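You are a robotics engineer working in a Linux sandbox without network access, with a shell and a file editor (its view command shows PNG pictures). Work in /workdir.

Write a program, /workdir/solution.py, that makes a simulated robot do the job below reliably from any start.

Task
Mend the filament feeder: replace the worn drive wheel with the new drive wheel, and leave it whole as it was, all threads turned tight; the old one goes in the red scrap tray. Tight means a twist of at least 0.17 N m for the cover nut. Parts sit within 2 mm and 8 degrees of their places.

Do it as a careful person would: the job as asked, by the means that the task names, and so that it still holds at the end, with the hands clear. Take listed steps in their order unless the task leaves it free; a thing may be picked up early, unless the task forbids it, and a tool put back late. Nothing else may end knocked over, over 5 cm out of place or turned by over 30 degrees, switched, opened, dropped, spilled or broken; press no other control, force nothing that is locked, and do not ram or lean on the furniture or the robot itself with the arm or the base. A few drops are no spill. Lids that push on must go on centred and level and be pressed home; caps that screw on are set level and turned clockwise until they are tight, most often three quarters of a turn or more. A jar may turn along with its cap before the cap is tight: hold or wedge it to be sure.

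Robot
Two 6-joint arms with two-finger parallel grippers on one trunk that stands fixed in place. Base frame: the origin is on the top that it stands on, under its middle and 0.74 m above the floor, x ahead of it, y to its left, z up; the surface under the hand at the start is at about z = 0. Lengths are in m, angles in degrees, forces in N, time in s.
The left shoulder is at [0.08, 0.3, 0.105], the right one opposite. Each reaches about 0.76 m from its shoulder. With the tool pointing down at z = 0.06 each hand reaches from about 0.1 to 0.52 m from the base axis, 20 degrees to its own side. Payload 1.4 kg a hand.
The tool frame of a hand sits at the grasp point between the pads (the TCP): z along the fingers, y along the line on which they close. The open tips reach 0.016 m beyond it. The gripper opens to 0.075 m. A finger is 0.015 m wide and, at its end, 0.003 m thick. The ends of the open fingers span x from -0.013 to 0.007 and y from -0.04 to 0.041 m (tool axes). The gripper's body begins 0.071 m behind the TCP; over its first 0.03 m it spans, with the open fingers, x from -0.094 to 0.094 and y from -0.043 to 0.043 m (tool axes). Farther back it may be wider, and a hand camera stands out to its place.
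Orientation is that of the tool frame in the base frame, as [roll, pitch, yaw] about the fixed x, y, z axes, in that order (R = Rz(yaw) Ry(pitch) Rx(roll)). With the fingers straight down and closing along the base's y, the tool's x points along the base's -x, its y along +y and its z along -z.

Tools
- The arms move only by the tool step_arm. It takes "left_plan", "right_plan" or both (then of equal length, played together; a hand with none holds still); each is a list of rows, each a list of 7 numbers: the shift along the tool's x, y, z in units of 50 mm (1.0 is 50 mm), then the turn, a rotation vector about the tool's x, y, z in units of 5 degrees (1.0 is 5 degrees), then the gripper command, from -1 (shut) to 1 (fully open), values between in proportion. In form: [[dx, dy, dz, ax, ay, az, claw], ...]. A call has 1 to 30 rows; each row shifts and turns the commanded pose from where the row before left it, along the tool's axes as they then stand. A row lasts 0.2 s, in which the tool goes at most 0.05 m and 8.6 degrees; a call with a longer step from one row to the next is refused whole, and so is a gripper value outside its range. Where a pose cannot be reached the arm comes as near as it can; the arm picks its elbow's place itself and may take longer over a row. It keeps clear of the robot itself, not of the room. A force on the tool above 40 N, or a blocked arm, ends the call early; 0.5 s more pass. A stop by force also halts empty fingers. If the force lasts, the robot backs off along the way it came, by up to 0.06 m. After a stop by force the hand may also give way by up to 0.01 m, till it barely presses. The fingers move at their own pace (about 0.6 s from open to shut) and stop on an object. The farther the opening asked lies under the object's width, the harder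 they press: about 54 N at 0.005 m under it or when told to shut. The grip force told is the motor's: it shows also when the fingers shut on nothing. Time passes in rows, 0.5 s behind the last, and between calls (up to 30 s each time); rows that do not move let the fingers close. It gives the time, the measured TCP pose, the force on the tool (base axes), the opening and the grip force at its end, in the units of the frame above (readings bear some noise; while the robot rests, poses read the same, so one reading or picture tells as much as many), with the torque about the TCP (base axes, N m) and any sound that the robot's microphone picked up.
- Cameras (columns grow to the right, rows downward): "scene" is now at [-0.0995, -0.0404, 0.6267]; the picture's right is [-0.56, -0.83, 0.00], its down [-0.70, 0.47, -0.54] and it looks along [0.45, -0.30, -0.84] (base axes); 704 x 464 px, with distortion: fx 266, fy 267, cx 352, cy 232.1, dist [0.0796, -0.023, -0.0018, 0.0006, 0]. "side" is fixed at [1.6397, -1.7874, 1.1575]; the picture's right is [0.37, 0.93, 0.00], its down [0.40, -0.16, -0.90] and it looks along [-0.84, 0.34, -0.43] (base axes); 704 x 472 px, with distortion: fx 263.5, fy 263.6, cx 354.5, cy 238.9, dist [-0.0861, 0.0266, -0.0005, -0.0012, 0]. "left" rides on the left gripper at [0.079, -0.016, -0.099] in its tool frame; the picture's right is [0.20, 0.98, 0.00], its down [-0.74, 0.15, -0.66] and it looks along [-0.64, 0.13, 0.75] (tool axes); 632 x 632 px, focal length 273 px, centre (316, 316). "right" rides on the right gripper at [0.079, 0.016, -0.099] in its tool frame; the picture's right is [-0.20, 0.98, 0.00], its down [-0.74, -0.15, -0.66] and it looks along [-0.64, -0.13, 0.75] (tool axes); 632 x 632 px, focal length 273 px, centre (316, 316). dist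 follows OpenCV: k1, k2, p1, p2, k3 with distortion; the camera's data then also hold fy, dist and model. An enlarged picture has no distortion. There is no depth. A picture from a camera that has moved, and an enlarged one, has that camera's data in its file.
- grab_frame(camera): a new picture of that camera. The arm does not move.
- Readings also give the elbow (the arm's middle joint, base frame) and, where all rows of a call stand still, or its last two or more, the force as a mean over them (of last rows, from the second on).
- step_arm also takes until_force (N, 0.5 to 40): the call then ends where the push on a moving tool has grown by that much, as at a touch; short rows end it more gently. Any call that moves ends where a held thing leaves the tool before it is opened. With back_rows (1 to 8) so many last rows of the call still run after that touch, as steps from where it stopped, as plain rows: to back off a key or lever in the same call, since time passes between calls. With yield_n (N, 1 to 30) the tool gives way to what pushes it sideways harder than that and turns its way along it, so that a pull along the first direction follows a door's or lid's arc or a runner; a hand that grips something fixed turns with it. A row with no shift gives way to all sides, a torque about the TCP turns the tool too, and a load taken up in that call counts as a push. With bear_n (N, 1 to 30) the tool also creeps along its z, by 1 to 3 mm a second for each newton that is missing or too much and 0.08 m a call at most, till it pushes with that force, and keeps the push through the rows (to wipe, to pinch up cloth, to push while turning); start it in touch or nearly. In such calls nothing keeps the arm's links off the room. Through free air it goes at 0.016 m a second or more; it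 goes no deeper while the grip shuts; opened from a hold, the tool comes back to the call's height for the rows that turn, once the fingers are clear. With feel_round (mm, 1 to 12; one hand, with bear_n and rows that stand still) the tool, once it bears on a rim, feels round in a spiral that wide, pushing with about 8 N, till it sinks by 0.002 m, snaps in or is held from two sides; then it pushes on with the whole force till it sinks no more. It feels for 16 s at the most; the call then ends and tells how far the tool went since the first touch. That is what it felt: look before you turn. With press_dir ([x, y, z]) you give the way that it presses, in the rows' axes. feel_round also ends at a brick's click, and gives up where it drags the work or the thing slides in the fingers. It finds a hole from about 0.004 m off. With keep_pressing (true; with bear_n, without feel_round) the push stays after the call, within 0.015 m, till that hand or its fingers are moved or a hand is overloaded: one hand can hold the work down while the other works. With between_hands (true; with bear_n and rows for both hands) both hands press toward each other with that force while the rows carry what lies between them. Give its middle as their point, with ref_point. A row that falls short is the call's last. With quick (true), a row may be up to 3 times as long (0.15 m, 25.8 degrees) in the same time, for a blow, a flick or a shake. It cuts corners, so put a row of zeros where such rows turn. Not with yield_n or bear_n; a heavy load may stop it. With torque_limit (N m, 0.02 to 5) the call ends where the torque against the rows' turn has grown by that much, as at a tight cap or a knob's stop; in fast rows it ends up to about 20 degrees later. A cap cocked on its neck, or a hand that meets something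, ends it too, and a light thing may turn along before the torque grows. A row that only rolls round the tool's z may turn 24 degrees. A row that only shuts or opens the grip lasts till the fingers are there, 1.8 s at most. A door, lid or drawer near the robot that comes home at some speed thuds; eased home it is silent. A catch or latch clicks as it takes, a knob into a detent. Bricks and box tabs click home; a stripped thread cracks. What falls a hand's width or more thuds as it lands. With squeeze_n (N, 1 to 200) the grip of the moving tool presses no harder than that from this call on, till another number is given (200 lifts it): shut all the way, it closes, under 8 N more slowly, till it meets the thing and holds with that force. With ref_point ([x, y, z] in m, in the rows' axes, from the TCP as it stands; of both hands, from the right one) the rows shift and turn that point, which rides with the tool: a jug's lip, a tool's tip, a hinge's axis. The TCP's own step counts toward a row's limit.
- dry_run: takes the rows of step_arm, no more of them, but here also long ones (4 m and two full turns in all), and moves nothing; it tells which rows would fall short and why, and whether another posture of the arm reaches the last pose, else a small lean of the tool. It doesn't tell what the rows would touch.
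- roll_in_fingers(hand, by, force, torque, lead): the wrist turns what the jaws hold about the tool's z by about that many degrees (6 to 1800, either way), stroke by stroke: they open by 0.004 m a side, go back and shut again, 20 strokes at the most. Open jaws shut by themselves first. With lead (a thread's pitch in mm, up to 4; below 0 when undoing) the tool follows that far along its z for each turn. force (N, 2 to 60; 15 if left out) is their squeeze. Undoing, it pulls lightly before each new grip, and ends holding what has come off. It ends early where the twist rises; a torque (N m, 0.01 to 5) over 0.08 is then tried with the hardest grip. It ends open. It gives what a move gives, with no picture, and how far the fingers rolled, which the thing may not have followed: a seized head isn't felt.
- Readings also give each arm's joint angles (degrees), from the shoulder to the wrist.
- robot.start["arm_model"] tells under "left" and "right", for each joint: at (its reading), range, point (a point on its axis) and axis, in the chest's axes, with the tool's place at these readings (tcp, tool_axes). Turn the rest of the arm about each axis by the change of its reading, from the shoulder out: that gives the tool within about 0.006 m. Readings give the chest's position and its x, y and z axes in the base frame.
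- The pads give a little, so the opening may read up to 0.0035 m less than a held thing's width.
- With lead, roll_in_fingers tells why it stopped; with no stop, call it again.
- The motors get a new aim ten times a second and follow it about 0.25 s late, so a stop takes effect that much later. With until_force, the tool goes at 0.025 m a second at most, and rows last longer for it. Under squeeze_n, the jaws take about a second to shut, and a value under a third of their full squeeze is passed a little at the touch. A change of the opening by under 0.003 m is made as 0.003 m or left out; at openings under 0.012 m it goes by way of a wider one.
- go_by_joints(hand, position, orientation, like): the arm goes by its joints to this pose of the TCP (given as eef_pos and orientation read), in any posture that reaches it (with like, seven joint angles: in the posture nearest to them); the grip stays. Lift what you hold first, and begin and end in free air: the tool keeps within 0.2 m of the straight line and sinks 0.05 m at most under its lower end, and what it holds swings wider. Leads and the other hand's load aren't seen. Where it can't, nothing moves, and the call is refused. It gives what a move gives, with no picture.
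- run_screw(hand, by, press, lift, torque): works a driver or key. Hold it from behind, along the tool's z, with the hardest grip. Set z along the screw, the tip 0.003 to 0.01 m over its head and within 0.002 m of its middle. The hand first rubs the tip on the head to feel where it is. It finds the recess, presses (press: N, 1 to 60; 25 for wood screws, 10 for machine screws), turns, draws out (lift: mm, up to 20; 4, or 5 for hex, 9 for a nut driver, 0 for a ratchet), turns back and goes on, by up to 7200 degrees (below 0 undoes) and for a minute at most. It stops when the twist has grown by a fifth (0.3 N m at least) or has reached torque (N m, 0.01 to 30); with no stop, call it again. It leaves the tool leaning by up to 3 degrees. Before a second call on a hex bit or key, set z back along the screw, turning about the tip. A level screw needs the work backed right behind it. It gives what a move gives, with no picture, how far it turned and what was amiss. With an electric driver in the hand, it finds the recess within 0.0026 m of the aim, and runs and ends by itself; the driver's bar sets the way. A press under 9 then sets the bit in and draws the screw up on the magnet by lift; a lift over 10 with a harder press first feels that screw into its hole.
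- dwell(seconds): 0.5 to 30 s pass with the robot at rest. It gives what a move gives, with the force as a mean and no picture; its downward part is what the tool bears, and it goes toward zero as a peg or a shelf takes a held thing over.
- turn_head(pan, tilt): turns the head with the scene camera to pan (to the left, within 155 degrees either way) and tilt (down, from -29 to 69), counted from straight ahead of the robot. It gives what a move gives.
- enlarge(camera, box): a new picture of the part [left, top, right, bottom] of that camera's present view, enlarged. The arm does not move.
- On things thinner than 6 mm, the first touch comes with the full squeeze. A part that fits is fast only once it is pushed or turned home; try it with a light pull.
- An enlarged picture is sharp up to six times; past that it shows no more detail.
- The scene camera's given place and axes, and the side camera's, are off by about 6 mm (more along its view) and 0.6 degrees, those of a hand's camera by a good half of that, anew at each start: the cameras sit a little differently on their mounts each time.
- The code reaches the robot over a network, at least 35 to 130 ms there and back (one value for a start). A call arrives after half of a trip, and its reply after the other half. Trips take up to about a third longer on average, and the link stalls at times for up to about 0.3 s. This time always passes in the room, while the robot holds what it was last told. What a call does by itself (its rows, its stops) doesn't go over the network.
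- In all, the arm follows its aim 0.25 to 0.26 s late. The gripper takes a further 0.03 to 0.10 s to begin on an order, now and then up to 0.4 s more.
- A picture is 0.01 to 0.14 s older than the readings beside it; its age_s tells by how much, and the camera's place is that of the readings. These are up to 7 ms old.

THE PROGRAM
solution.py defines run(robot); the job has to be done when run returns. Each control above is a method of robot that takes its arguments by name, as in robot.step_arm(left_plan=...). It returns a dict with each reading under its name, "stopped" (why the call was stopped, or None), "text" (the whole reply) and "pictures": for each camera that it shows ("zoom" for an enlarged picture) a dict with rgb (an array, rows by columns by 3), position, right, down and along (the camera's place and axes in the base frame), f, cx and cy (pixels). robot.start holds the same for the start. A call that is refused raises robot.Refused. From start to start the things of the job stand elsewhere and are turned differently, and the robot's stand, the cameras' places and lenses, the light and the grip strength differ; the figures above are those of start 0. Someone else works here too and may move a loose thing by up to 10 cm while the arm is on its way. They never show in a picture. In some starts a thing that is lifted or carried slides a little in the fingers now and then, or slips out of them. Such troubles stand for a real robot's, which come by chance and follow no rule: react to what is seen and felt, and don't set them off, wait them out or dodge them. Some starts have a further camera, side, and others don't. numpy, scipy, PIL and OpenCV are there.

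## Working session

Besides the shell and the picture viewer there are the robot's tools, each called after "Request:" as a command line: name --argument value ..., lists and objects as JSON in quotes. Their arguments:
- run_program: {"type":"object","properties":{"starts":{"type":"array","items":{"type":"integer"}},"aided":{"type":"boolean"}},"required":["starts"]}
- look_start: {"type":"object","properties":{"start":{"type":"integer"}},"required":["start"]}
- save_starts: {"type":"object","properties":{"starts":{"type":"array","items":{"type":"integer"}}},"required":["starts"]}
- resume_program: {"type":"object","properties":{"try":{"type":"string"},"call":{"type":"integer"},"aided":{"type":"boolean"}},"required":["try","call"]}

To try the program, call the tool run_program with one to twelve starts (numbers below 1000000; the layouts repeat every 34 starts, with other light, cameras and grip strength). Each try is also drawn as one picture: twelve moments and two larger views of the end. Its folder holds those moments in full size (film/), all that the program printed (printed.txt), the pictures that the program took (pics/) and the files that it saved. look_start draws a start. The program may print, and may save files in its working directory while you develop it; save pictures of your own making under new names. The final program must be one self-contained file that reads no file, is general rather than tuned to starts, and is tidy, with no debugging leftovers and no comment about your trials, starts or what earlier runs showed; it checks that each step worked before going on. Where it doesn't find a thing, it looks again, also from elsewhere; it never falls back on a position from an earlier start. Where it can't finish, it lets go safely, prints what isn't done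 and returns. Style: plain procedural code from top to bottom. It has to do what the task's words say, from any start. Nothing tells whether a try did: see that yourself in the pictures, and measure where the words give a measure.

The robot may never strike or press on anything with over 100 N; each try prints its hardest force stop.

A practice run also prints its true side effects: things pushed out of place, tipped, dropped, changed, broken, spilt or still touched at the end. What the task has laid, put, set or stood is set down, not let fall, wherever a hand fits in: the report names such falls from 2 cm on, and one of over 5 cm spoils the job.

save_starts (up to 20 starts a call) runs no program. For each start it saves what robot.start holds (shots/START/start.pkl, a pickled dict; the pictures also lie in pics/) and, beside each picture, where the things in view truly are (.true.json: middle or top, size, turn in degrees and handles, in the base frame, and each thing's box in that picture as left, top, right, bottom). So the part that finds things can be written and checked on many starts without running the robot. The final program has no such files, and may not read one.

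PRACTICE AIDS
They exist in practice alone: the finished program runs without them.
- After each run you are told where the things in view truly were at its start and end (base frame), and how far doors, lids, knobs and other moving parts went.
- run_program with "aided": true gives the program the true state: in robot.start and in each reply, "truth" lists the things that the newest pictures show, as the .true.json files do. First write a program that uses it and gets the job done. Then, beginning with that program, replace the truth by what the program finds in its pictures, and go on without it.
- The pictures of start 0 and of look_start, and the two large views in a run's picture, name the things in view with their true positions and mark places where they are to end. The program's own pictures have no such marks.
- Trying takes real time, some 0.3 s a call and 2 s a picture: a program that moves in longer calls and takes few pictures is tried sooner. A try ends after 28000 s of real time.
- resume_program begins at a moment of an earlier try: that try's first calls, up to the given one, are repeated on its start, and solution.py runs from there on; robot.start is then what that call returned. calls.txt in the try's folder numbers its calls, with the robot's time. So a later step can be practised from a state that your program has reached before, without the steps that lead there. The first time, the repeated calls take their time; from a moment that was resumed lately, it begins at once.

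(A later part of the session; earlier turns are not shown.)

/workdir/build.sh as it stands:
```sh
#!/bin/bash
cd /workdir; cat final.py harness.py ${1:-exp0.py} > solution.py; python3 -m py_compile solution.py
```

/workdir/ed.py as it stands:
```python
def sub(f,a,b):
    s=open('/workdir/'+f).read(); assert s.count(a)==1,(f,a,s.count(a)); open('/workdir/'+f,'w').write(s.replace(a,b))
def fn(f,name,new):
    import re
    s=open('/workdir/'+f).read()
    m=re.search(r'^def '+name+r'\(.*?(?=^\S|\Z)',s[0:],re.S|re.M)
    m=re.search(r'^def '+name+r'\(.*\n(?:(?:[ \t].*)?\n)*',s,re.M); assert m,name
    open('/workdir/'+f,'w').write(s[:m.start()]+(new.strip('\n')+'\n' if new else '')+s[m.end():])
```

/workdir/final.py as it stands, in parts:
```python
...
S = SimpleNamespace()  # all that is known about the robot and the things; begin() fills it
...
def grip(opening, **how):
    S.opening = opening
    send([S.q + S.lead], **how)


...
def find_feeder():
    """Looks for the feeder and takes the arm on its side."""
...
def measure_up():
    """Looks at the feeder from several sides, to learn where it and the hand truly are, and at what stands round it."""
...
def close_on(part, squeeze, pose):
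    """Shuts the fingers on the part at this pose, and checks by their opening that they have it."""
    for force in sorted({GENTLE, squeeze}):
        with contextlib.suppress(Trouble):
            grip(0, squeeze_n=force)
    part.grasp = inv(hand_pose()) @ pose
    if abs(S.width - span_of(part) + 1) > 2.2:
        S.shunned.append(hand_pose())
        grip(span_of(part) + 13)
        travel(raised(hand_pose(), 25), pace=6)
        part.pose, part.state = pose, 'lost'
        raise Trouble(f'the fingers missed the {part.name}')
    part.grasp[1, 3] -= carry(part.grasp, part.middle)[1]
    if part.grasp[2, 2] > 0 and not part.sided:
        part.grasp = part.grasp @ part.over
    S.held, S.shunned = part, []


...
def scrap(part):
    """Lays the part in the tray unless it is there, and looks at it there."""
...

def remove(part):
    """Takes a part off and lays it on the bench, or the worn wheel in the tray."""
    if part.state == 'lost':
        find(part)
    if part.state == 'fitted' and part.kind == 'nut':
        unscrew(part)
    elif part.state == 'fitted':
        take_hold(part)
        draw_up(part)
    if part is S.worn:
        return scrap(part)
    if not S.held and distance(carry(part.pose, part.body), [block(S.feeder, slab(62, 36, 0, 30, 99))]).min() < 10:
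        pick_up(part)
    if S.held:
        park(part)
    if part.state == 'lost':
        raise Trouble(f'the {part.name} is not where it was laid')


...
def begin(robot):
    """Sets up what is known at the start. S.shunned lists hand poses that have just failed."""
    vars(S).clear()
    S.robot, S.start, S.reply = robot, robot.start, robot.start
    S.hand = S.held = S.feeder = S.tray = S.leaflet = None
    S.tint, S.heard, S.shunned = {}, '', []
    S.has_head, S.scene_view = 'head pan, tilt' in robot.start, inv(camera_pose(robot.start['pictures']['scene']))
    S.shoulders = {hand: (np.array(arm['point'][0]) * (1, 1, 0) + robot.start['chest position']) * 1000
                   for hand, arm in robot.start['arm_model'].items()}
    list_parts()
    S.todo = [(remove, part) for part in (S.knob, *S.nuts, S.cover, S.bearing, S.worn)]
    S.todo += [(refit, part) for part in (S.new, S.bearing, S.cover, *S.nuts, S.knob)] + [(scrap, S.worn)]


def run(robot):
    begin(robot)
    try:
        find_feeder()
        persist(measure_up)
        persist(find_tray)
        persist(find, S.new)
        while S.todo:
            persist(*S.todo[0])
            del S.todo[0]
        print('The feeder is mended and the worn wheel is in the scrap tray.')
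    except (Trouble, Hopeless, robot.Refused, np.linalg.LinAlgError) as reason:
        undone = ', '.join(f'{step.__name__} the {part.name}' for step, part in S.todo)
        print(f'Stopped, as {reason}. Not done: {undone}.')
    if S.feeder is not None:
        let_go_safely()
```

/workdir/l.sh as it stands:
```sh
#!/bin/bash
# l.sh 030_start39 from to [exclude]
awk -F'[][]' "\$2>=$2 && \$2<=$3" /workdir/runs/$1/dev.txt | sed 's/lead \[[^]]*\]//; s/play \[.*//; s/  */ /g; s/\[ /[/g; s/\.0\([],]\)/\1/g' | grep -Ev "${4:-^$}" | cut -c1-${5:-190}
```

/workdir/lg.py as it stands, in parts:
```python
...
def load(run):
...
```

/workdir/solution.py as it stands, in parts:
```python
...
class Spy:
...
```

```bash
cd /workdir && ./build.sh
```

```text
(no output)
```

Request:
run_program --starts '[217,224,225,226,227,228,229,230,231,232,233,234]'

```text
start 217: the program ran to its end; ended at 1538 s after 662 calls; force stops 0; side effects: none; picture: runs/046_start217/film.png
truly, at the start (base frame, m): new drive wheel middle [0.204, 0.205, 0.009], turned 60.0 degrees; feeder cover middle [0.33, 0.242, 0.074], turned -122.0 degrees; cover nut middle [0.354, 0.281, 0.085], turned -122.0 degrees; cover nut middle [0.305, 0.203, 0.085], turned -122.0 degrees; feed knob middle [0.33, 0.242, 0.089], turned -122.0 degrees; red scrap tray top [0.304, 0.065, 0.003], turned -107.0 degrees; notepad middle [0.377, -0.342, 0.004], turned -34.0 degrees; red scrap tray middle [0.304, 0.065, 0.015], turned -107.0 degrees; leaflet middle [0.555, 0.067, 0.133], turned -121.0 degrees; pen pot middle [0.229, -0.626, 0.049], turned -122.0 degrees
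truly, at the end (base frame, m): feeder cover middle [0.329, 0.242, 0.074], turned -122.0 degrees; cover nut middle [0.354, 0.281, 0.085], turned 171.0 degrees; cover nut middle [0.305, 0.203, 0.085], turned 7.0 degrees; feed knob middle [0.33, 0.242, 0.089], turned -122.0 degrees; worn drive wheel middle [0.308, 0.065, 0.013], turned 72.0 degrees; red scrap tray top [0.304, 0.065, 0.003], turned -107.0 degrees; notepad middle [0.377, -0.342, 0.004], turned -34.0 degrees; pen pot middle [0.229, -0.626, 0.049], turned -122.0 degrees; red scrap tray middle [0.304, 0.065, 0.015], turned -107.0 degrees; leaflet middle [0.555, 0.067, 0.133], turned -121.0 degrees
Trying again, as the fingers missed the new wheel.
The feeder is mended and the worn wheel is in the scrap tray.

start 224: the program ran to its end; ended at 1508 s after 740 calls; force stops 0; side effects: none; picture: runs/046_start224/film.png
truly, at the start (base frame, m): new drive wheel middle [0.234, -0.211, 0.009], turned 52.0 degrees; feeder cover middle [0.373, -0.256, 0.074], turned -37.0 degrees; cover nut middle [0.336, -0.228, 0.085], turned -37.0 degrees; cover nut middle [0.41, -0.283, 0.085], turned -37.0 degrees; feed knob middle [0.373, -0.256, 0.089], turned -37.0 degrees; red scrap tray top [0.549, -0.318, 0.003], turned -36.0 degrees; red scrap tray middle [0.549, -0.318, 0.015], turned -36.0 degrees; masking tape middle [0.178, 0.355, 0.013], turned -37.0 degrees; leaflet middle [0.368, -0.031, 0.133], turned -39.0 degrees
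truly, at the end (base frame, m): feeder cover middle [0.372, -0.256, 0.074], turned -37.0 degrees; cover nut middle [0.336, -0.228, 0.085], turned 49.0 degrees; cover nut middle [0.41, -0.283, 0.085], turned 25.0 degrees; feed knob middle [0.373, -0.256, 0.089], turned -37.0 degrees; worn drive wheel middle [0.545, -0.32, 0.013], turned -116.0 degrees; red scrap tray top [0.549, -0.318, 0.003], turned -36.0 degrees; masking tape middle [0.178, 0.355, 0.013], turned -37.0 degrees; leaflet middle [0.368, -0.031, 0.133], turned -39.0 degrees; red scrap tray middle [0.549, -0.318, 0.015], turned -36.0 degrees
The feeder is mended and the worn wheel is in the scrap tray.

start 225: the program ran to its end; ended at 1492 s after 704 calls; force stops 0; side effects: none; picture: runs/046_start225/film.png
truly, at the start (base frame, m): new drive wheel middle [0.279, 0.108, 0.009], turned -6.0 degrees; feeder cover middle [0.318, 0.206, 0.074], turned -126.0 degrees; cover nut middle [0.345, 0.243, 0.085], turned -126.0 degrees; cover nut middle [0.291, 0.168, 0.085], turned -126.0 degrees; feed knob middle [0.318, 0.206, 0.089], turned -126.0 degrees; red scrap tray top [0.198, -0.013, 0.003], turned 176.0 degrees; notepad middle [0.328, -0.38, 0.004], turned -38.0 degrees; leaflet middle [0.559, 0.083, 0.133], turned -126.0 degrees; red scrap tray middle [0.198, -0.013, 0.015], turned 176.0 degrees
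truly, at the end (base frame, m): new drive wheel middle [0.318, 0.205, 0.051], turned 175.0 degrees; feeder cover middle [0.318, 0.205, 0.074], turned -126.0 degrees; cover nut middle [0.345, 0.243, 0.085], turned -40.0 degrees; cover nut middle [0.291, 0.168, 0.085], turned -151.0 degrees; feed knob middle [0.318, 0.206, 0.089], turned -126.0 degrees; worn drive wheel middle [0.198, -0.01, 0.013], turned 177.0 degrees; red scrap tray top [0.198, -0.013, 0.003], turned 176.0 degrees; notepad middle [0.328, -0.38, 0.004], turned -38.0 degrees; red scrap tray middle [0.198, -0.013, 0.015], turned 176.0 degrees; leaflet middle [0.559, 0.083, 0.133], turned -126.0 degrees
Trying again, as the new wheel left the fingers.
Trying again, as the fingers missed the new wheel.
The feeder is mended and the worn wheel is in the scrap tray.

start 226: the program ran to its end; ended at 1512 s after 689 calls; force stops 0; side effects: none; picture: runs/046_start226/film.png
truly, at the start (base frame, m): new drive wheel middle [0.19, -0.087, 0.009], turned -57.0 degrees; feeder cover middle [0.278, -0.105, 0.074], turned -10.0 degrees; cover nut middle [0.233, -0.096, 0.085], turned -10.0 degrees; cover nut middle [0.324, -0.113, 0.085], turned -10.0 degrees; feed knob middle [0.278, -0.105, 0.089], turned -10.0 degrees; red scrap tray top [0.461, -0.135, 0.003], turned 24.0 degrees; leaflet middle [0.403, 0.147, 0.133], turned -4.0 degrees; red scrap tray middle [0.461, -0.135, 0.015], turned 24.0 degrees
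truly, at the end (base frame, m): feeder cover middle [0.278, -0.105, 0.074], turned -10.0 degrees; cover nut middle [0.233, -0.096, 0.085], turned 92.0 degrees; cover nut middle [0.324, -0.113, 0.085], turned 10.0 degrees; feed knob middle [0.278, -0.105, 0.089], turned -10.0 degrees; worn drive wheel middle [0.462, -0.137, 0.013], turned 24.0 degrees; red scrap tray top [0.461, -0.135, 0.003], turned 24.0 degrees; leaflet middle [0.403, 0.147, 0.133], turned -4.0 degrees; red scrap tray middle [0.461, -0.135, 0.015], turned 24.0 degrees
Trying again, as the cover nut left the fingers.
The feeder is mended and the worn wheel is in the scrap tray.

start 227: the program ran to its end; ended at 1570 s after 720 calls; force stops 0; side effects: none; picture: runs/046_start227/film.png
truly, at the start (base frame, m): new drive wheel middle [0.166, 0.189, 0.009], turned 130.0 degrees; feeder cover middle [0.279, 0.253, 0.074], turned -124.0 degrees; cover nut middle [0.304, 0.292, 0.085], turned -124.0 degrees; cover nut middle [0.253, 0.215, 0.085], turned -124.0 degrees; feed knob middle [0.279, 0.253, 0.089], turned -124.0 degrees; red scrap tray top [0.178, 0.018, 0.003], turned -122.0 degrees; notepad middle [0.309, -0.332, 0.004], turned -36.0 degrees; leaflet middle [0.51, 0.137, 0.133], turned -122.0 degrees; red scrap tray middle [0.178, 0.018, 0.015], turned -122.0 degrees
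truly, at the end (base frame, m): feeder cover middle [0.278, 0.253, 0.074], turned -124.0 degrees; cover nut middle [0.304, 0.292, 0.085], turned -136.0 degrees; cover nut middle [0.253, 0.215, 0.085], turned -100.0 degrees; feed knob middle [0.279, 0.253, 0.089], turned -124.0 degrees; worn drive wheel middle [0.179, 0.016, 0.013], turned 58.0 degrees; red scrap tray top [0.178, 0.018, 0.003], turned -122.0 degrees; notepad middle [0.309, -0.332, 0.004], turned -36.0 degrees; red scrap tray middle [0.178, 0.018, 0.015], turned -122.0 degrees; leaflet middle [0.51, 0.137, 0.133], turned -122.0 degrees
Trying again, as the fingers missed the new wheel.
The feeder is mended and the worn wheel is in the scrap tray.

start 228: the program ran to its end; ended at 1503 s after 705 calls; force stops 0; side effects: none; picture: runs/046_start228/film.png
truly, at the start (base frame, m): new drive wheel middle [0.332, -0.174, 0.009], turned -138.0 degrees; feeder cover middle [0.36, -0.289, 0.074], turned 140.0 degrees; cover nut middle [0.395, -0.319, 0.085], turned 140.0 degrees; cover nut middle [0.325, -0.26, 0.085], turned 140.0 degrees; feed knob middle [0.36, -0.289, 0.089], turned 140.0 degrees; red scrap tray top [0.185, -0.172, 0.003], turned 146.0 degrees; red scrap tray middle [0.185, -0.172, 0.015], turned 146.0 degrees; leaflet middle [0.232, -0.564, 0.133], turned 128.0 degrees
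truly, at the end (base frame, m): new drive wheel middle [0.36, -0.289, 0.051], turned 141.0 degrees; feeder cover middle [0.36, -0.29, 0.074], turned 140.0 degrees; cover nut middle [0.395, -0.319, 0.085], turned -131.0 degrees; cover nut middle [0.325, -0.26, 0.085], turned -77.0 degrees; feed knob middle [0.36, -0.289, 0.089], turned 140.0 degrees; worn drive wheel middle [0.185, -0.174, 0.013], turned 147.0 degrees; red scrap tray top [0.185, -0.172, 0.003], turned 146.0 degrees; leaflet middle [0.232, -0.564, 0.133], turned 128.0 degrees; red scrap tray middle [0.185, -0.172, 0.015], turned 146.0 degrees
Trying again, as the new wheel is not where it was.
The feeder is mended and the worn wheel is in the scrap tray.

start 229: the program ran to its end; ended at 1536 s after 740 calls; force stops 0; side effects: none; picture: runs/046_start229/film.png
truly, at the start (base frame, m): new drive wheel middle [0.086, 0.061, 0.009], turned 37.0 degrees; feeder cover middle [0.168, 0.206, 0.074], turned -100.0 degrees; cover nut middle [0.16, 0.161, 0.085], turned -100.0 degrees; feed knob middle [0.168, 0.206, 0.089], turned -100.0 degrees; red scrap tray top [0.208, 0.034, 0.003], turned -76.0 degrees; notepad middle [0.432, -0.317, 0.004], turned -12.0 degrees; leaflet middle [0.492, 0.27, 0.133], turned -109.0 degrees; red scrap tray middle [0.208, 0.034, 0.015], turned -76.0 degrees; pen pot middle [0.402, -0.637, 0.049], turned -100.0 degrees
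truly, at the end (base frame, m): new drive wheel middle [0.168, 0.206, 0.051], turned -40.0 degrees; feeder cover middle [0.168, 0.206, 0.074], turned -100.0 degrees; cover nut middle [0.16, 0.161, 0.085], turned -89.0 degrees; feed knob middle [0.168, 0.206, 0.089], turned -54.0 degrees; worn drive wheel middle [0.211, 0.033, 0.013], turned -75.0 degrees; red scrap tray top [0.208, 0.034, 0.003], turned -76.0 degrees; notepad middle [0.432, -0.317, 0.004], turned -12.0 degrees; leaflet middle [0.492, 0.27, 0.133], turned -109.0 degrees; pen pot middle [0.402, -0.637, 0.049], turned -100.0 degrees; red scrap tray middle [0.208, 0.034, 0.015], turned -76.0 degrees
Trying again, as the bearing is not where it was.
The feeder is mended and the worn wheel is in the scrap tray.

start 230: the program ran to its end; ended at 1595 s after 715 calls; force stops 0; side effects: none; picture: runs/046_start230/film.png
truly, at the start (base frame, m): new drive wheel middle [0.125, 0.104, 0.009], turned -104.0 degrees; feeder cover middle [0.25, 0.135, 0.074], turned -128.0 degrees; cover nut middle [0.278, 0.171, 0.085], turned -128.0 degrees; cover nut middle [0.222, 0.099, 0.085], turned -128.0 degrees; feed knob middle [0.25, 0.135, 0.089], turned -128.0 degrees; red scrap tray top [0.205, -0.07, 0.003], turned -119.0 degrees; notepad middle [0.237, -0.451, 0.004], turned -40.0 degrees; red scrap tray middle [0.205, -0.07, 0.015], turned -119.0 degrees; leaflet middle [0.562, 0.039, 0.133], turned -118.0 degrees
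truly, at the end (base frame, m): feeder cover middle [0.25, 0.135, 0.074], turned -129.0 degrees; cover nut middle [0.278, 0.171, 0.085], turned 16.0 degrees; cover nut middle [0.222, 0.099, 0.085], turned -10.0 degrees; feed knob middle [0.25, 0.135, 0.089], turned -128.0 degrees; worn drive wheel middle [0.21, -0.068, 0.013], turned 140.0 degrees; red scrap tray top [0.205, -0.07, 0.003], turned -119.0 degrees; notepad middle [0.237, -0.451, 0.004], turned -40.0 degrees; red scrap tray middle [0.205, -0.07, 0.015], turned -119.0 degrees; leaflet middle [0.562, 0.039, 0.133], turned -118.0 degrees
Trying again, as the cover left the fingers.
The feeder is mended and the worn wheel is in the scrap tray.

start 231: the program ran to its end; ended at 1488 s after 678 calls; force stops 0; side effects: none; picture: runs/046_start231/film.png
truly, at the start (base frame, m): new drive wheel middle [0.217, -0.163, 0.009], turned 8.0 degrees; feeder cover middle [0.284, -0.137, 0.074], turned -77.0 degrees; cover nut middle [0.273, -0.092, 0.085], turned -77.0 degrees; cover nut middle [0.294, -0.181, 0.085], turned -77.0 degrees; feed knob middle [0.284, -0.137, 0.089], turned -77.0 degrees; worn drive wheel middle [0.284, -0.137, 0.051], turned -77.0 degrees; red scrap tray top [0.33, -0.285, 0.003], turned -171.0 degrees; red scrap tray middle [0.33, -0.285, 0.015], turned -171.0 degrees; masking tape middle [0.529, 0.456, 0.013], turned -77.0 degrees; leaflet middle [0.589, -0.032, 0.133], turned -78.0 degrees; notepad middle [0.733, -0.513, 0.004], turned 11.0 degrees
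truly, at the end (base frame, m): new drive wheel middle [0.283, -0.137, 0.051], turned -137.0 degrees; feeder cover middle [0.284, -0.137, 0.074], turned -77.0 degrees; cover nut middle [0.273, -0.092, 0.085], turned 39.0 degrees; cover nut middle [0.294, -0.181, 0.085], turned 28.0 degrees; feed knob middle [0.284, -0.137, 0.089], turned -77.0 degrees; worn drive wheel middle [0.335, -0.286, 0.013], turned -167.0 degrees; red scrap tray top [0.33, -0.285, 0.003], turned -171.0 degrees; masking tape middle [0.529, 0.456, 0.013], turned -77.0 degrees; red scrap tray middle [0.33, -0.285, 0.015], turned -171.0 degrees; leaflet middle [0.589, -0.032, 0.133], turned -78.0 degrees
Trying again, as the cover nut is not where it was.
The feeder is mended and the worn wheel is in the scrap tray.

start 232: the program ran to its end; ended at 1574 s after 727 calls; force stops 0; side effects: none; picture: runs/046_start232/film.png
truly, at the start (base frame, m): new drive wheel middle [0.378, -0.205, 0.009], turned 30.0 degrees; feeder cover middle [0.318, -0.247, 0.074], turned -51.0 degrees; cover nut middle [0.289, -0.211, 0.085], turned -51.0 degrees; cover nut middle [0.348, -0.282, 0.085], turned -51.0 degrees; feed knob middle [0.318, -0.247, 0.089], turned -51.0 degrees; masking tape middle [0.278, 0.393, 0.013], turned -51.0 degrees; leaflet middle [0.527, -0.146, 0.133], turned -47.0 degrees; red scrap tray middle [0.237, -0.417, 0.015], turned 169.0 degrees
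truly, at the end (base frame, m): new drive wheel middle [0.319, -0.247, 0.051], turned -109.0 degrees; feeder cover middle [0.318, -0.246, 0.074], turned -51.0 degrees; cover nut middle [0.289, -0.211, 0.085], turned 103.0 degrees; cover nut middle [0.348, -0.282, 0.085], turned 60.0 degrees; feed knob middle [0.318, -0.247, 0.089], turned -51.0 degrees; worn drive wheel middle [0.237, -0.415, 0.013], turned -13.0 degrees; red scrap tray top [0.237, -0.417, 0.003], turned 169.0 degrees; masking tape middle [0.278, 0.393, 0.013], turned -51.0 degrees; red scrap tray middle [0.237, -0.417, 0.015], turned 169.0 degrees; leaflet middle [0.527, -0.146, 0.133], turned -47.0 degrees
Trying again, as the bearing left the fingers.
Trying again, as the cover nut is not where it was.
The feeder is mended and the worn wheel is in the scrap tray.

start 233: the program ran to its end; ended at 1417 s after 639 calls; force stops 0; side effects: none; picture: runs/046_start233/film.png
truly, at the start (base frame, m): new drive wheel middle [0.255, -0.307, 0.009], turned -83.0 degrees; feeder cover middle [0.299, -0.204, 0.074], turned -57.0 degrees; cover nut middle [0.274, -0.166, 0.085], turned -57.0 degrees; cover nut middle [0.324, -0.243, 0.085], turned -57.0 degrees; feed knob middle [0.299, -0.204, 0.089], turned -57.0 degrees; red scrap tray top [0.46, -0.369, 0.003], turned -66.0 degrees; red scrap tray middle [0.46, -0.369, 0.015], turned -66.0 degrees; masking tape middle [0.329, 0.436, 0.013], turned -57.0 degrees; leaflet middle [0.61, -0.083, 0.133], turned -50.0 degrees
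truly, at the end (base frame, m): feeder cover middle [0.299, -0.204, 0.074], turned -57.0 degrees; cover nut middle [0.274, -0.166, 0.085], turned 92.0 degrees; cover nut middle [0.324, -0.243, 0.085], turned 79.0 degrees; feed knob middle [0.299, -0.204, 0.089], turned -57.0 degrees; worn drive wheel middle [0.459, -0.373, 0.013], turned -66.0 degrees; red scrap tray top [0.46, -0.369, 0.003], turned -66.0 degrees; masking tape middle [0.329, 0.436, 0.013], turned -57.0 degrees; red scrap tray middle [0.46, -0.369, 0.015], turned -66.0 degrees; leaflet middle [0.61, -0.083, 0.133], turned -50.0 degrees
The feeder is mended and the worn wheel is in the scrap tray.

start 234: the program ran to its end; ended at 1475 s after 643 calls; force stops 0; side effects: none; picture: runs/046_start234/film.png
truly, at the start (base frame, m): new drive wheel middle [0.392, -0.355, 0.009], turned 160.0 degrees; feeder cover middle [0.337, -0.197, 0.074], turned -42.0 degrees; cover nut middle [0.303, -0.166, 0.085], turned -42.0 degrees; cover nut middle [0.371, -0.228, 0.085], turned -42.0 degrees; feed knob middle [0.337, -0.197, 0.089], turned -42.0 degrees; worn drive wheel middle [0.337, -0.197, 0.051], turned -42.0 degrees; red scrap tray top [0.497, -0.221, 0.003], turned 49.0 degrees; red scrap tray middle [0.497, -0.221, 0.015], turned 49.0 degrees; masking tape middle [0.202, 0.43, 0.013], turned -42.0 degrees; leaflet middle [0.565, 0.007, 0.133], turned -36.0 degrees
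truly, at the end (base frame, m): feeder cover middle [0.337, -0.197, 0.074], turned -43.0 degrees; cover nut middle [0.303, -0.166, 0.085], turned 92.0 degrees; cover nut middle [0.371, -0.228, 0.085], turned 60.0 degrees; feed knob middle [0.337, -0.197, 0.089], turned -43.0 degrees; worn drive wheel middle [0.496, -0.221, 0.013], turned 50.0 degrees; red scrap tray top [0.497, -0.221, 0.003], turned 49.0 degrees; masking tape middle [0.202, 0.43, 0.013], turned -42.0 degrees; red scrap tray middle [0.497, -0.221, 0.015], turned 49.0 degrees; leaflet middle [0.565, 0.007, 0.133], turned -36.0 degrees
Trying again, as the bearing left the fingers.
The feeder is mended and the worn wheel is in the scrap tray.
```

```bash
cd /workdir && cp final.py final_v3.py; for s in 217 225 227; do n=$(grep "missed" runs/046_start$s/dev.txt | head -1 | sed 's/\[\([0-9]*\)\].*/\1/'); echo "== $s $n"; ./l.sh 046_start$s $((n-12)) $((n+22)) 'see |CHECK|feeder|go_over' 150 | sed 's/ M \[[^]]*\]//'; python3 - <<E
from lg import load
print([(e['n'],e['left_grip_width']) for e in load('46.$s') if e['name']=='step_arm' and $n-3<=e['n']<=$n])
E
done; grep choice runs/046_start229/dev.txt
```

```text
== 217 338
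[326] leave - tip [3.01 -2.94 88.06] lean [0.85 -0.44] yaw -179.4 w 43.3 F [0.2 1. -2. ] j6 65
[328] level new wheel 52.18
[331] reach_round - tip [1.34 -3.07 69.46] lean [0.11 -0.34] yaw -145.0 w 43.3 F [-0.3 -0.2 1.1] j6 98
[338] close_on - tip [1.12 -2.7 98.18] lean [0.27 -0.96] yaw -145.0 w 42.6 F [-0.2 -1.1 -1.2] j6 98
[338] TROUBLE the fingers missed the new wheel BELIEF [0. 0. 61.18] tilt 0
[344] level new wheel 42.76
[344] FOUND new wheel BELIEF [0. 0. 51.] tilt 0
[346] level new wheel 42.78
[351] pick_up - tip [-35.03 -120.76 11.16] lean [-0.05 -0.33] yaw 169.5 w 45.1 F [0.3 0.6 1.9] j6 66
[356] closed bearing tip [-34.73 -120.29 8.2 ] lean [0.13 -0.46] yaw 169.7 w 26.9 F [0.4 -0.7 1.2] j6 67
[357] pick_up 15.94 tip [-34.88 -119.32 22.62] lean [-0.26 0.4 ] yaw 169.8 w 26.8 F [1.3 -1. -1.8] j6 67
[358] held [0.16 -0.08 11.93] [-0.36 0.1 ] 26.8
[(335, 0.0433), (336, 0.0076), (337, 0.0426), (338, 0.0426)]
== 225 345
[333] leave - tip [-1.05 1.35 87.41] lean [0.36 -0.64] yaw -180.0 w 43.4 F [0.3 -0.1 -0.7] j6 66
[335] level new wheel 51.47
[338] reach_round - tip [-2.22 0.72 68.42] lean [-0.41 0. ] yaw -145.3 w 43.4 F [0.8 -0.2 -0.3] j6 100
[345] close_on - tip [0.75 -2.5 96.84] lean [0.3 -0.75] yaw -144.8 w 42.6 F [0.1 -0.3 -0.8] j6 100
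[345] TROUBLE the fingers missed the new wheel BELIEF [0. -0. 60.47] tilt 0
[351] level new wheel 42.71
[351] FOUND new wheel BELIEF [0. -0. 51.] tilt 0
[353] level new wheel 42.73
[359] pick_up - tip [-34.22 -95.4 9.2 ] lean [0.12 -0.28] yaw 160.1 w 43.7 F [1.2 -0.3 1.2] j6 57
[363] closed bearing tip [-35. -95.67 7.07] lean [0.09 -0.05] yaw 160.0 w 26.9 F [-0.7 1.2 0.1] j6 57
[364] pick_up 18.68 tip [-34.99 -98.6 25.5 ] lean [-0.03 -0.11] yaw 160.0 w 26.9 F [0.6 -1.4 -1.7] j6 57
[365] held [0.12 -0.05 11.99] [-0.42 -0.04] 26.9
[(342, 0.0434), (343, 0.0077), (344, 0.0426), (345, 0.0426)]
== 227 333
[322] leave - tip [0.23 1.16 86.58] lean [-0.71 0.09] yaw -179.1 w 43.4 F [0.7 -0.5 -0.7] j6 57
[324] level new wheel 51.39
[328] reach_round - tip [-0.13 -0.52 66.84] lean [-0.35 0.28] yaw -145.1 w 43.4 F [0.9 0.6 1.1] j6 90
[333] close_on - tip [-0.61 -0.13 94.37] lean [-0.3 0.1] yaw -145.2 w 42.6 F [0.1 0.4 -0.9] j6 90
[333] TROUBLE the fingers missed the new wheel BELIEF [0. -0. 60.39] tilt 0
[338] level new wheel 42.48
[338] FOUND new wheel BELIEF [0. -0. 51.] tilt 0
[340] level new wheel 42.51
[345] pick_up - tip [-128.55 -22.33 8.13] lean [0.04 0.56] yaw 90.3 w 43.7 F [-0.3 -0.4 2.9] j6 8
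[347] closed bearing tip [-130.48 -23.63 8.53] lean [-0.36 0.16] yaw 90.1 w 27.0 F [-0.5 0.3 1. ] j6 8
[348] pick_up 21.28 tip [-130.63 -25.7 28.27] lean [-0.36 0.17] yaw 90.1 w 26.8 F [-0.1 -0.6 -1.8] j6 8
[349] held [-0.34 -0.12 11.97] [0.07 0.69] 26.8
[352] held [-0.21 -0.13 11.84] [0.04 0.58] 26.8
[(330, 0.0434), (331, 0.0075), (332, 0.0426), (333, 0.0426)]
[410] choice [6.3, 37.1]
[717] choice [97.2, 52.0, 52.9, 54.0, 735.9, 964.2, 54.2, 53.0]
```

```bash
cd /workdir && python3 - <<'E'
from ed import *
sub('final.py', """        with contextlib.suppress(Trouble):
            grip(0, squeeze_n=force)
""", """        with contextlib.suppress(Trouble):  # the jolt of the first touch may stop the call
            grip(0, squeeze_n=force)
""")
sub('final.py', """def remove(part):
""", '''def recheck(part):
    """Looks once more whether the scrapped part lies in the tray, and puts it back there if not."""
    scrap(part)


def remove(part):
''')
sub('final.py', "[(scrap, S.worn)]", "[(recheck, S.worn)]")
sub('final.py', "    except (Trouble, Hopeless, robot.Refused, np.linalg.LinAlgError) as reason:\n", "    except Exception as reason:  # whatever ends the job, the hand still has to let go and draw back\n")
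E
python3 cmp.py | tail -1; awk 'length>120' final.py; cat > exp.py <<'E'
def run(robot):
    begin(Spy(robot)); S.has_head=False
    find_feeder(); measure_up(); print(S.hand, S.feeder[:2,3])
E
./build.sh exp.py
```

```text
unused globals {'run'}
```

Request:
run_program --starts '[104,107,161]'

```text
start 104: the program ran to its end; ended at 31 s after 20 calls; force stops 0; side effects: none; picture: runs/047_start104/film.png
truly, at the start (base frame, m): new drive wheel middle [0.297, -0.226, 0.009], turned -136.0 degrees; feeder cover middle [0.295, -0.07, 0.074], turned -7.0 degrees; cover nut middle [0.249, -0.065, 0.085], turned -7.0 degrees; cover nut middle [0.34, -0.076, 0.085], turned -7.0 degrees; feed knob middle [0.295, -0.07, 0.089], turned -7.0 degrees; red scrap tray top [0.579, -0.163, 0.003], turned -69.0 degrees; leaflet middle [0.334, 0.096, 0.133], turned -7.0 degrees; red scrap tray middle [0.579, -0.163, 0.015], turned -69.0 degrees; notepad middle [0.802, 0.222, 0.004], turned 81.0 degrees
truly, at the end (base frame, m): new drive wheel middle [0.297, -0.226, 0.009], turned -136.0 degrees; feeder cover middle [0.295, -0.07, 0.074], turned -7.0 degrees; cover nut middle [0.249, -0.065, 0.085], turned -7.0 degrees; cover nut middle [0.34, -0.076, 0.085], turned -7.0 degrees; feed knob middle [0.295, -0.07, 0.089], turned -7.0 degrees; worn drive wheel middle [0.295, -0.07, 0.051], turned -7.0 degrees; red scrap tray top [0.579, -0.163, 0.003], turned -69.0 degrees; leaflet middle [0.334, 0.096, 0.133], turned -7.0 degrees; red scrap tray middle [0.579, -0.163, 0.015], turned -69.0 degrees; notepad middle [0.802, 0.222, 0.004], turned 81.0 degrees
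right [285.38 -71.77]

start 107: the program ran to its end; ended at 30 s after 20 calls; force stops 0; side effects: none; picture: runs/047_start107/film.png
truly, at the start (base frame, m): new drive wheel middle [0.48, -0.178, 0.009], turned -28.0 degrees; feeder cover middle [0.368, -0.195, 0.074], turned 148.0 degrees; cover nut middle [0.407, -0.219, 0.085], turned 148.0 degrees; cover nut middle [0.329, -0.171, 0.085], turned 148.0 degrees; feed knob middle [0.368, -0.195, 0.089], turned 148.0 degrees; worn drive wheel middle [0.368, -0.195, 0.051], turned 148.0 degrees; red scrap tray top [0.238, -0.079, 0.003], turned -51.0 degrees; leaflet middle [0.313, -0.495, 0.133], turned 157.0 degrees; red scrap tray middle [0.238, -0.079, 0.015], turned -51.0 degrees
truly, at the end (base frame, m): new drive wheel middle [0.48, -0.178, 0.009], turned -28.0 degrees; feeder cover middle [0.368, -0.195, 0.074], turned 148.0 degrees; cover nut middle [0.407, -0.219, 0.085], turned 148.0 degrees; cover nut middle [0.329, -0.171, 0.085], turned 148.0 degrees; feed knob middle [0.368, -0.195, 0.089], turned 148.0 degrees; worn drive wheel middle [0.368, -0.195, 0.051], turned 148.0 degrees; red scrap tray top [0.238, -0.079, 0.003], turned -51.0 degrees; red scrap tray middle [0.238, -0.079, 0.015], turned -51.0 degrees; leaflet middle [0.313, -0.495, 0.133], turned 157.0 degrees
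right [ 373.66 -194.04]

start 161: the program ran to its end; ended at 39 s after 28 calls; force stops 0; side effects: none; picture: runs/047_start161/film.png
truly, at the start (base frame, m): feeder cover middle [0.168, 0.206, 0.074], turned -100.0 degrees; notepad middle [0.432, -0.317, 0.004], turned -12.0 degrees; leaflet middle [0.492, 0.27, 0.133], turned -109.0 degrees; red scrap tray middle [0.208, 0.034, 0.015], turned -76.0 degrees; pen pot middle [0.402, -0.637, 0.049], turned -100.0 degrees
truly, at the end (base frame, m): new drive wheel middle [0.086, 0.061, 0.009], turned 37.0 degrees; feeder cover middle [0.168, 0.206, 0.074], turned -100.0 degrees; cover nut middle [0.176, 0.251, 0.085], turned -100.0 degrees; cover nut middle [0.16, 0.161, 0.085], turned -100.0 degrees; feed knob middle [0.168, 0.206, 0.089], turned -100.0 degrees; worn drive wheel middle [0.168, 0.206, 0.051], turned -100.0 degrees; red scrap tray top [0.208, 0.034, 0.003], turned -76.0 degrees; notepad middle [0.432, -0.317, 0.004], turned -12.0 degrees; red scrap tray middle [0.208, 0.034, 0.015], turned -76.0 degrees; leaflet middle [0.492, 0.27, 0.133], turned -109.0 degrees; pen pot middle [0.402, -0.637, 0.049], turned -100.0 degrees
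left [175.55 207.51]
```

```bash
cd /workdir && cp final.py solution.py && python3 -c "import ast;ast.parse(open('solution.py').read())" && python3 cmp.py; wc -l solution.py; grep -n "open(\|imwrite\|pickle\|truth\|start [0-9]" solution.py | head -20
```

```text
only old ['inv', 'soften', 'relearn', '(CRUISE, LEAN)']
only new ['heading_of', 'eye_of', 'hide_arm', 'misfit', 'fit_on_pin', 'CRUISE', 'LEAN', 'contour_scores', 'THREAD', '(SNUG, TIGHT, AMPLE)', 'nut_point', 'recheck']
differ ['rim', 'outline', 'visible', 'search', 'fit', 'fingers', 'tool_of', 'posture', 'wrap', 'travel', 'settle', 'see_fingers', 'calibrate', 'take_up_play', 'make_part', 'list_parts', 'pose_of', 'picture', 'see_feeder', 'see_part', 'level_of', 'likely_poses', 'facing', 'confirm', 'face_feeder', 'go_over', 'best_grasp', 'look_at', 'free_spot', 'before_shoulder', 'sightings', 'over_feeder', 'measure_up', 'close_on', 'take_hold', 'regrip_nut', 'unscrew', 'pick_up', 'scrap', 'start_nut', 'tighten', 'screw_on', 'remove', 'refit', 'persist', 'withdraw', 'begin', 'run']
unused globals {'run'}
1822 solution.py
```

```bash
cd /workdir && tail -n 170 final.py
```

```text
            draw_up(nut)
            raise Trouble('a cover nut did not take the thread')
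        if (due or S.torque[2] > SNUG and nut.rise < 2) and tighten(nut):
            return leave(nut, 'fitted')
    leave(nut, 'lost')
    raise Trouble('a cover nut does not get tight')


# ---------------------------------------------------------------- The job

TRIES = 8  # for each step


def lies_in_tray(part):
    x, y, z = np.abs(carry(inv(S.tray) @ pose_of(part), part.middle))
    return part is not S.held and x < 66 and y < 46 and z < 24


def scrap(part):
    """Lays the part in the tray unless it is there, and looks at it there."""
    if part.state == 'lost':
        find(part)
    if just_found(part):
        find_tray()
        if lies_in_tray(part):
            return
    if not lies_in_tray(part):
        fetch(part, LEAN)
        if not S.held:
            raise Trouble(f'the {part.name} is back on the shaft')
        find_tray()
        see_held()
        options = [(np.hypot(x, y) / 10, T) for x, y, z in grid(range(-36, 37, 18), (-18, 0, 18), [3])
                   for _, T in ways_to_lay(part, S.tray @ flat(x, y, z), 20)]
        set_down(part, best_of(options, part.width + 13, obstacles())[0])
    look_at(carry(part.pose, (0, 0, 20)), backs=(-15, 15))
    if recognise(part, part.pose) is None:
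        part.state = 'lost'
        raise Trouble(f'the {part.name} is not in the tray')


def recheck(part):
    """Looks once more whether the scrapped part lies in the tray, and puts it back there if not."""
    scrap(part)


def remove(part):
    """Takes a part off and lays it on the bench, or the worn wheel in the tray."""
    if part.state == 'lost':
        find(part)
    if part.state == 'fitted' and part.kind == 'nut':
        unscrew(part)
    elif part.state == 'fitted':
        take_hold(part)
        draw_up(part)
    if part is S.worn:
        return scrap(part)
    if not S.held and distance(carry(part.pose, part.body), [block(S.feeder, slab(62, 36, 0, 30, 99))]).min() < 10:
        pick_up(part)
    if S.held:
        park(part)
    if part.state == 'lost':
        raise Trouble(f'the {part.name} is not where it was laid')


def put_on(part):
    """Sets the held part on its pin, as far down as it goes at once, and lets go."""
    if part.kind in ('bearing', 'knob'):
        grip(0, squeeze_n=HARDEST)
        push_down(part, thread_on(part, 3.5, (7, 15, 23, 30)), part.seat[2, 3] - 2 * (part is S.knob))
    elif part.kind == 'nut':
        start_nut(part)
    else:
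        push_down(part, thread_on(part, 7, (12,)), max(part.seat[2, 3], 52))
    leave(part, 'fitted')


def refit(part):
    """Puts a part in its place and makes it fast, and looks whether it sits right."""
    fetch(part)
    if S.held:
        put_on(part)
    if part.kind == 'nut':
        screw_on(part)
    if part is S.knob and 'snap' not in S.heard:
        press_home(part)
    home = part.seat[2, 3]
    for slack in (1.5, 1.8, 2.1, 2.4):
        level = level_of(part)
        if level is None:
            part.state = 'lost'
            raise Trouble(f'the {part.name} is not in its place')
        part.rise = max(level - home, 0)
        if part.rise < slack:
            return
        if part.kind == 'nut':
            break
        if part.kind == 'wheel' and part.rise > 6:
            seat_wheel(part, level)
        else:
            take_hold(part)
            push_down(part, S.feeder, home - 2)
        leave(part, 'fitted')
    raise Trouble(f'the {part.name} does not go home')


def persist(step, *part):
    """Does a step, and after trouble does it again from where things then stand."""
    for tries_left in reversed(range(TRIES)):
        try:
            if S.held and S.held.state == 'fitted':
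                leave(S.held, 'fitted')
            return step(*part)
        except Trouble as trouble:
            if not tries_left:
                raise
            print(f'Trying again, as {trouble}.')


def withdraw():
    """Takes the open hand away from the feeder and the tray."""
    grip(75)
    poses = [before_shoulder(230, heading) for heading in range(-45, 46, 15)]
    room = [min(norm(gap(T, thing)[:2]) for thing in (S.feeder, S.tray) if thing is not None) for T in poses]
    go_over(best_of([(-min(r, 200) / 10, T) for r, T in zip(room, poses)], 75, obstacles())[0])


def let_go_safely():
    """Sets down what the hand holds, leaving it on its pin if it is on one, and draws back."""
    for _ in range(3):
        try:
            if S.held and S.held.state == 'fitted':
                leave(S.held, 'fitted')
            elif S.held:
                park(S.held)
            return withdraw()
        except (Trouble, S.robot.Refused) as trouble:
            print(f'While drawing back: {trouble}.')


def begin(robot):
    """Sets up what is known at the start. S.shunned lists hand poses that have just failed."""
    vars(S).clear()
    S.robot, S.start, S.reply = robot, robot.start, robot.start
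    S.hand = S.held = S.feeder = S.tray = S.leaflet = None
    S.tint, S.heard, S.shunned = {}, '', []
    S.has_head, S.scene_view = 'head pan, tilt' in robot.start, inv(camera_pose(robot.start['pictures']['scene']))
    S.shoulders = {hand: (np.array(arm['point'][0]) * (1, 1, 0) + robot.start['chest position']) * 1000
                   for hand, arm in robot.start['arm_model'].items()}
    list_parts()
    S.todo = [(remove, part) for part in (S.knob, *S.nuts, S.cover, S.bearing, S.worn)]
    S.todo += [(refit, part) for part in (S.new, S.bearing, S.cover, *S.nuts, S.knob)] + [(recheck, S.worn)]


def run(robot):
    begin(robot)
    try:
        find_feeder()
        persist(measure_up)
        persist(find_tray)
        persist(find, S.new)
        while S.todo:
            persist(*S.todo[0])
            del S.todo[0]
        print('The feeder is mended and the worn wheel is in the scrap tray.')
    except Exception as reason:  # whatever ends the job, the hand still has to let go and draw back
        undone = ', '.join(f'{step.__name__} the {part.name}' for step, part in S.todo)
        print(f'Stopped, as {reason}. Not done: {undone}.')
    if S.feeder is not None:
        let_go_safely()
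```

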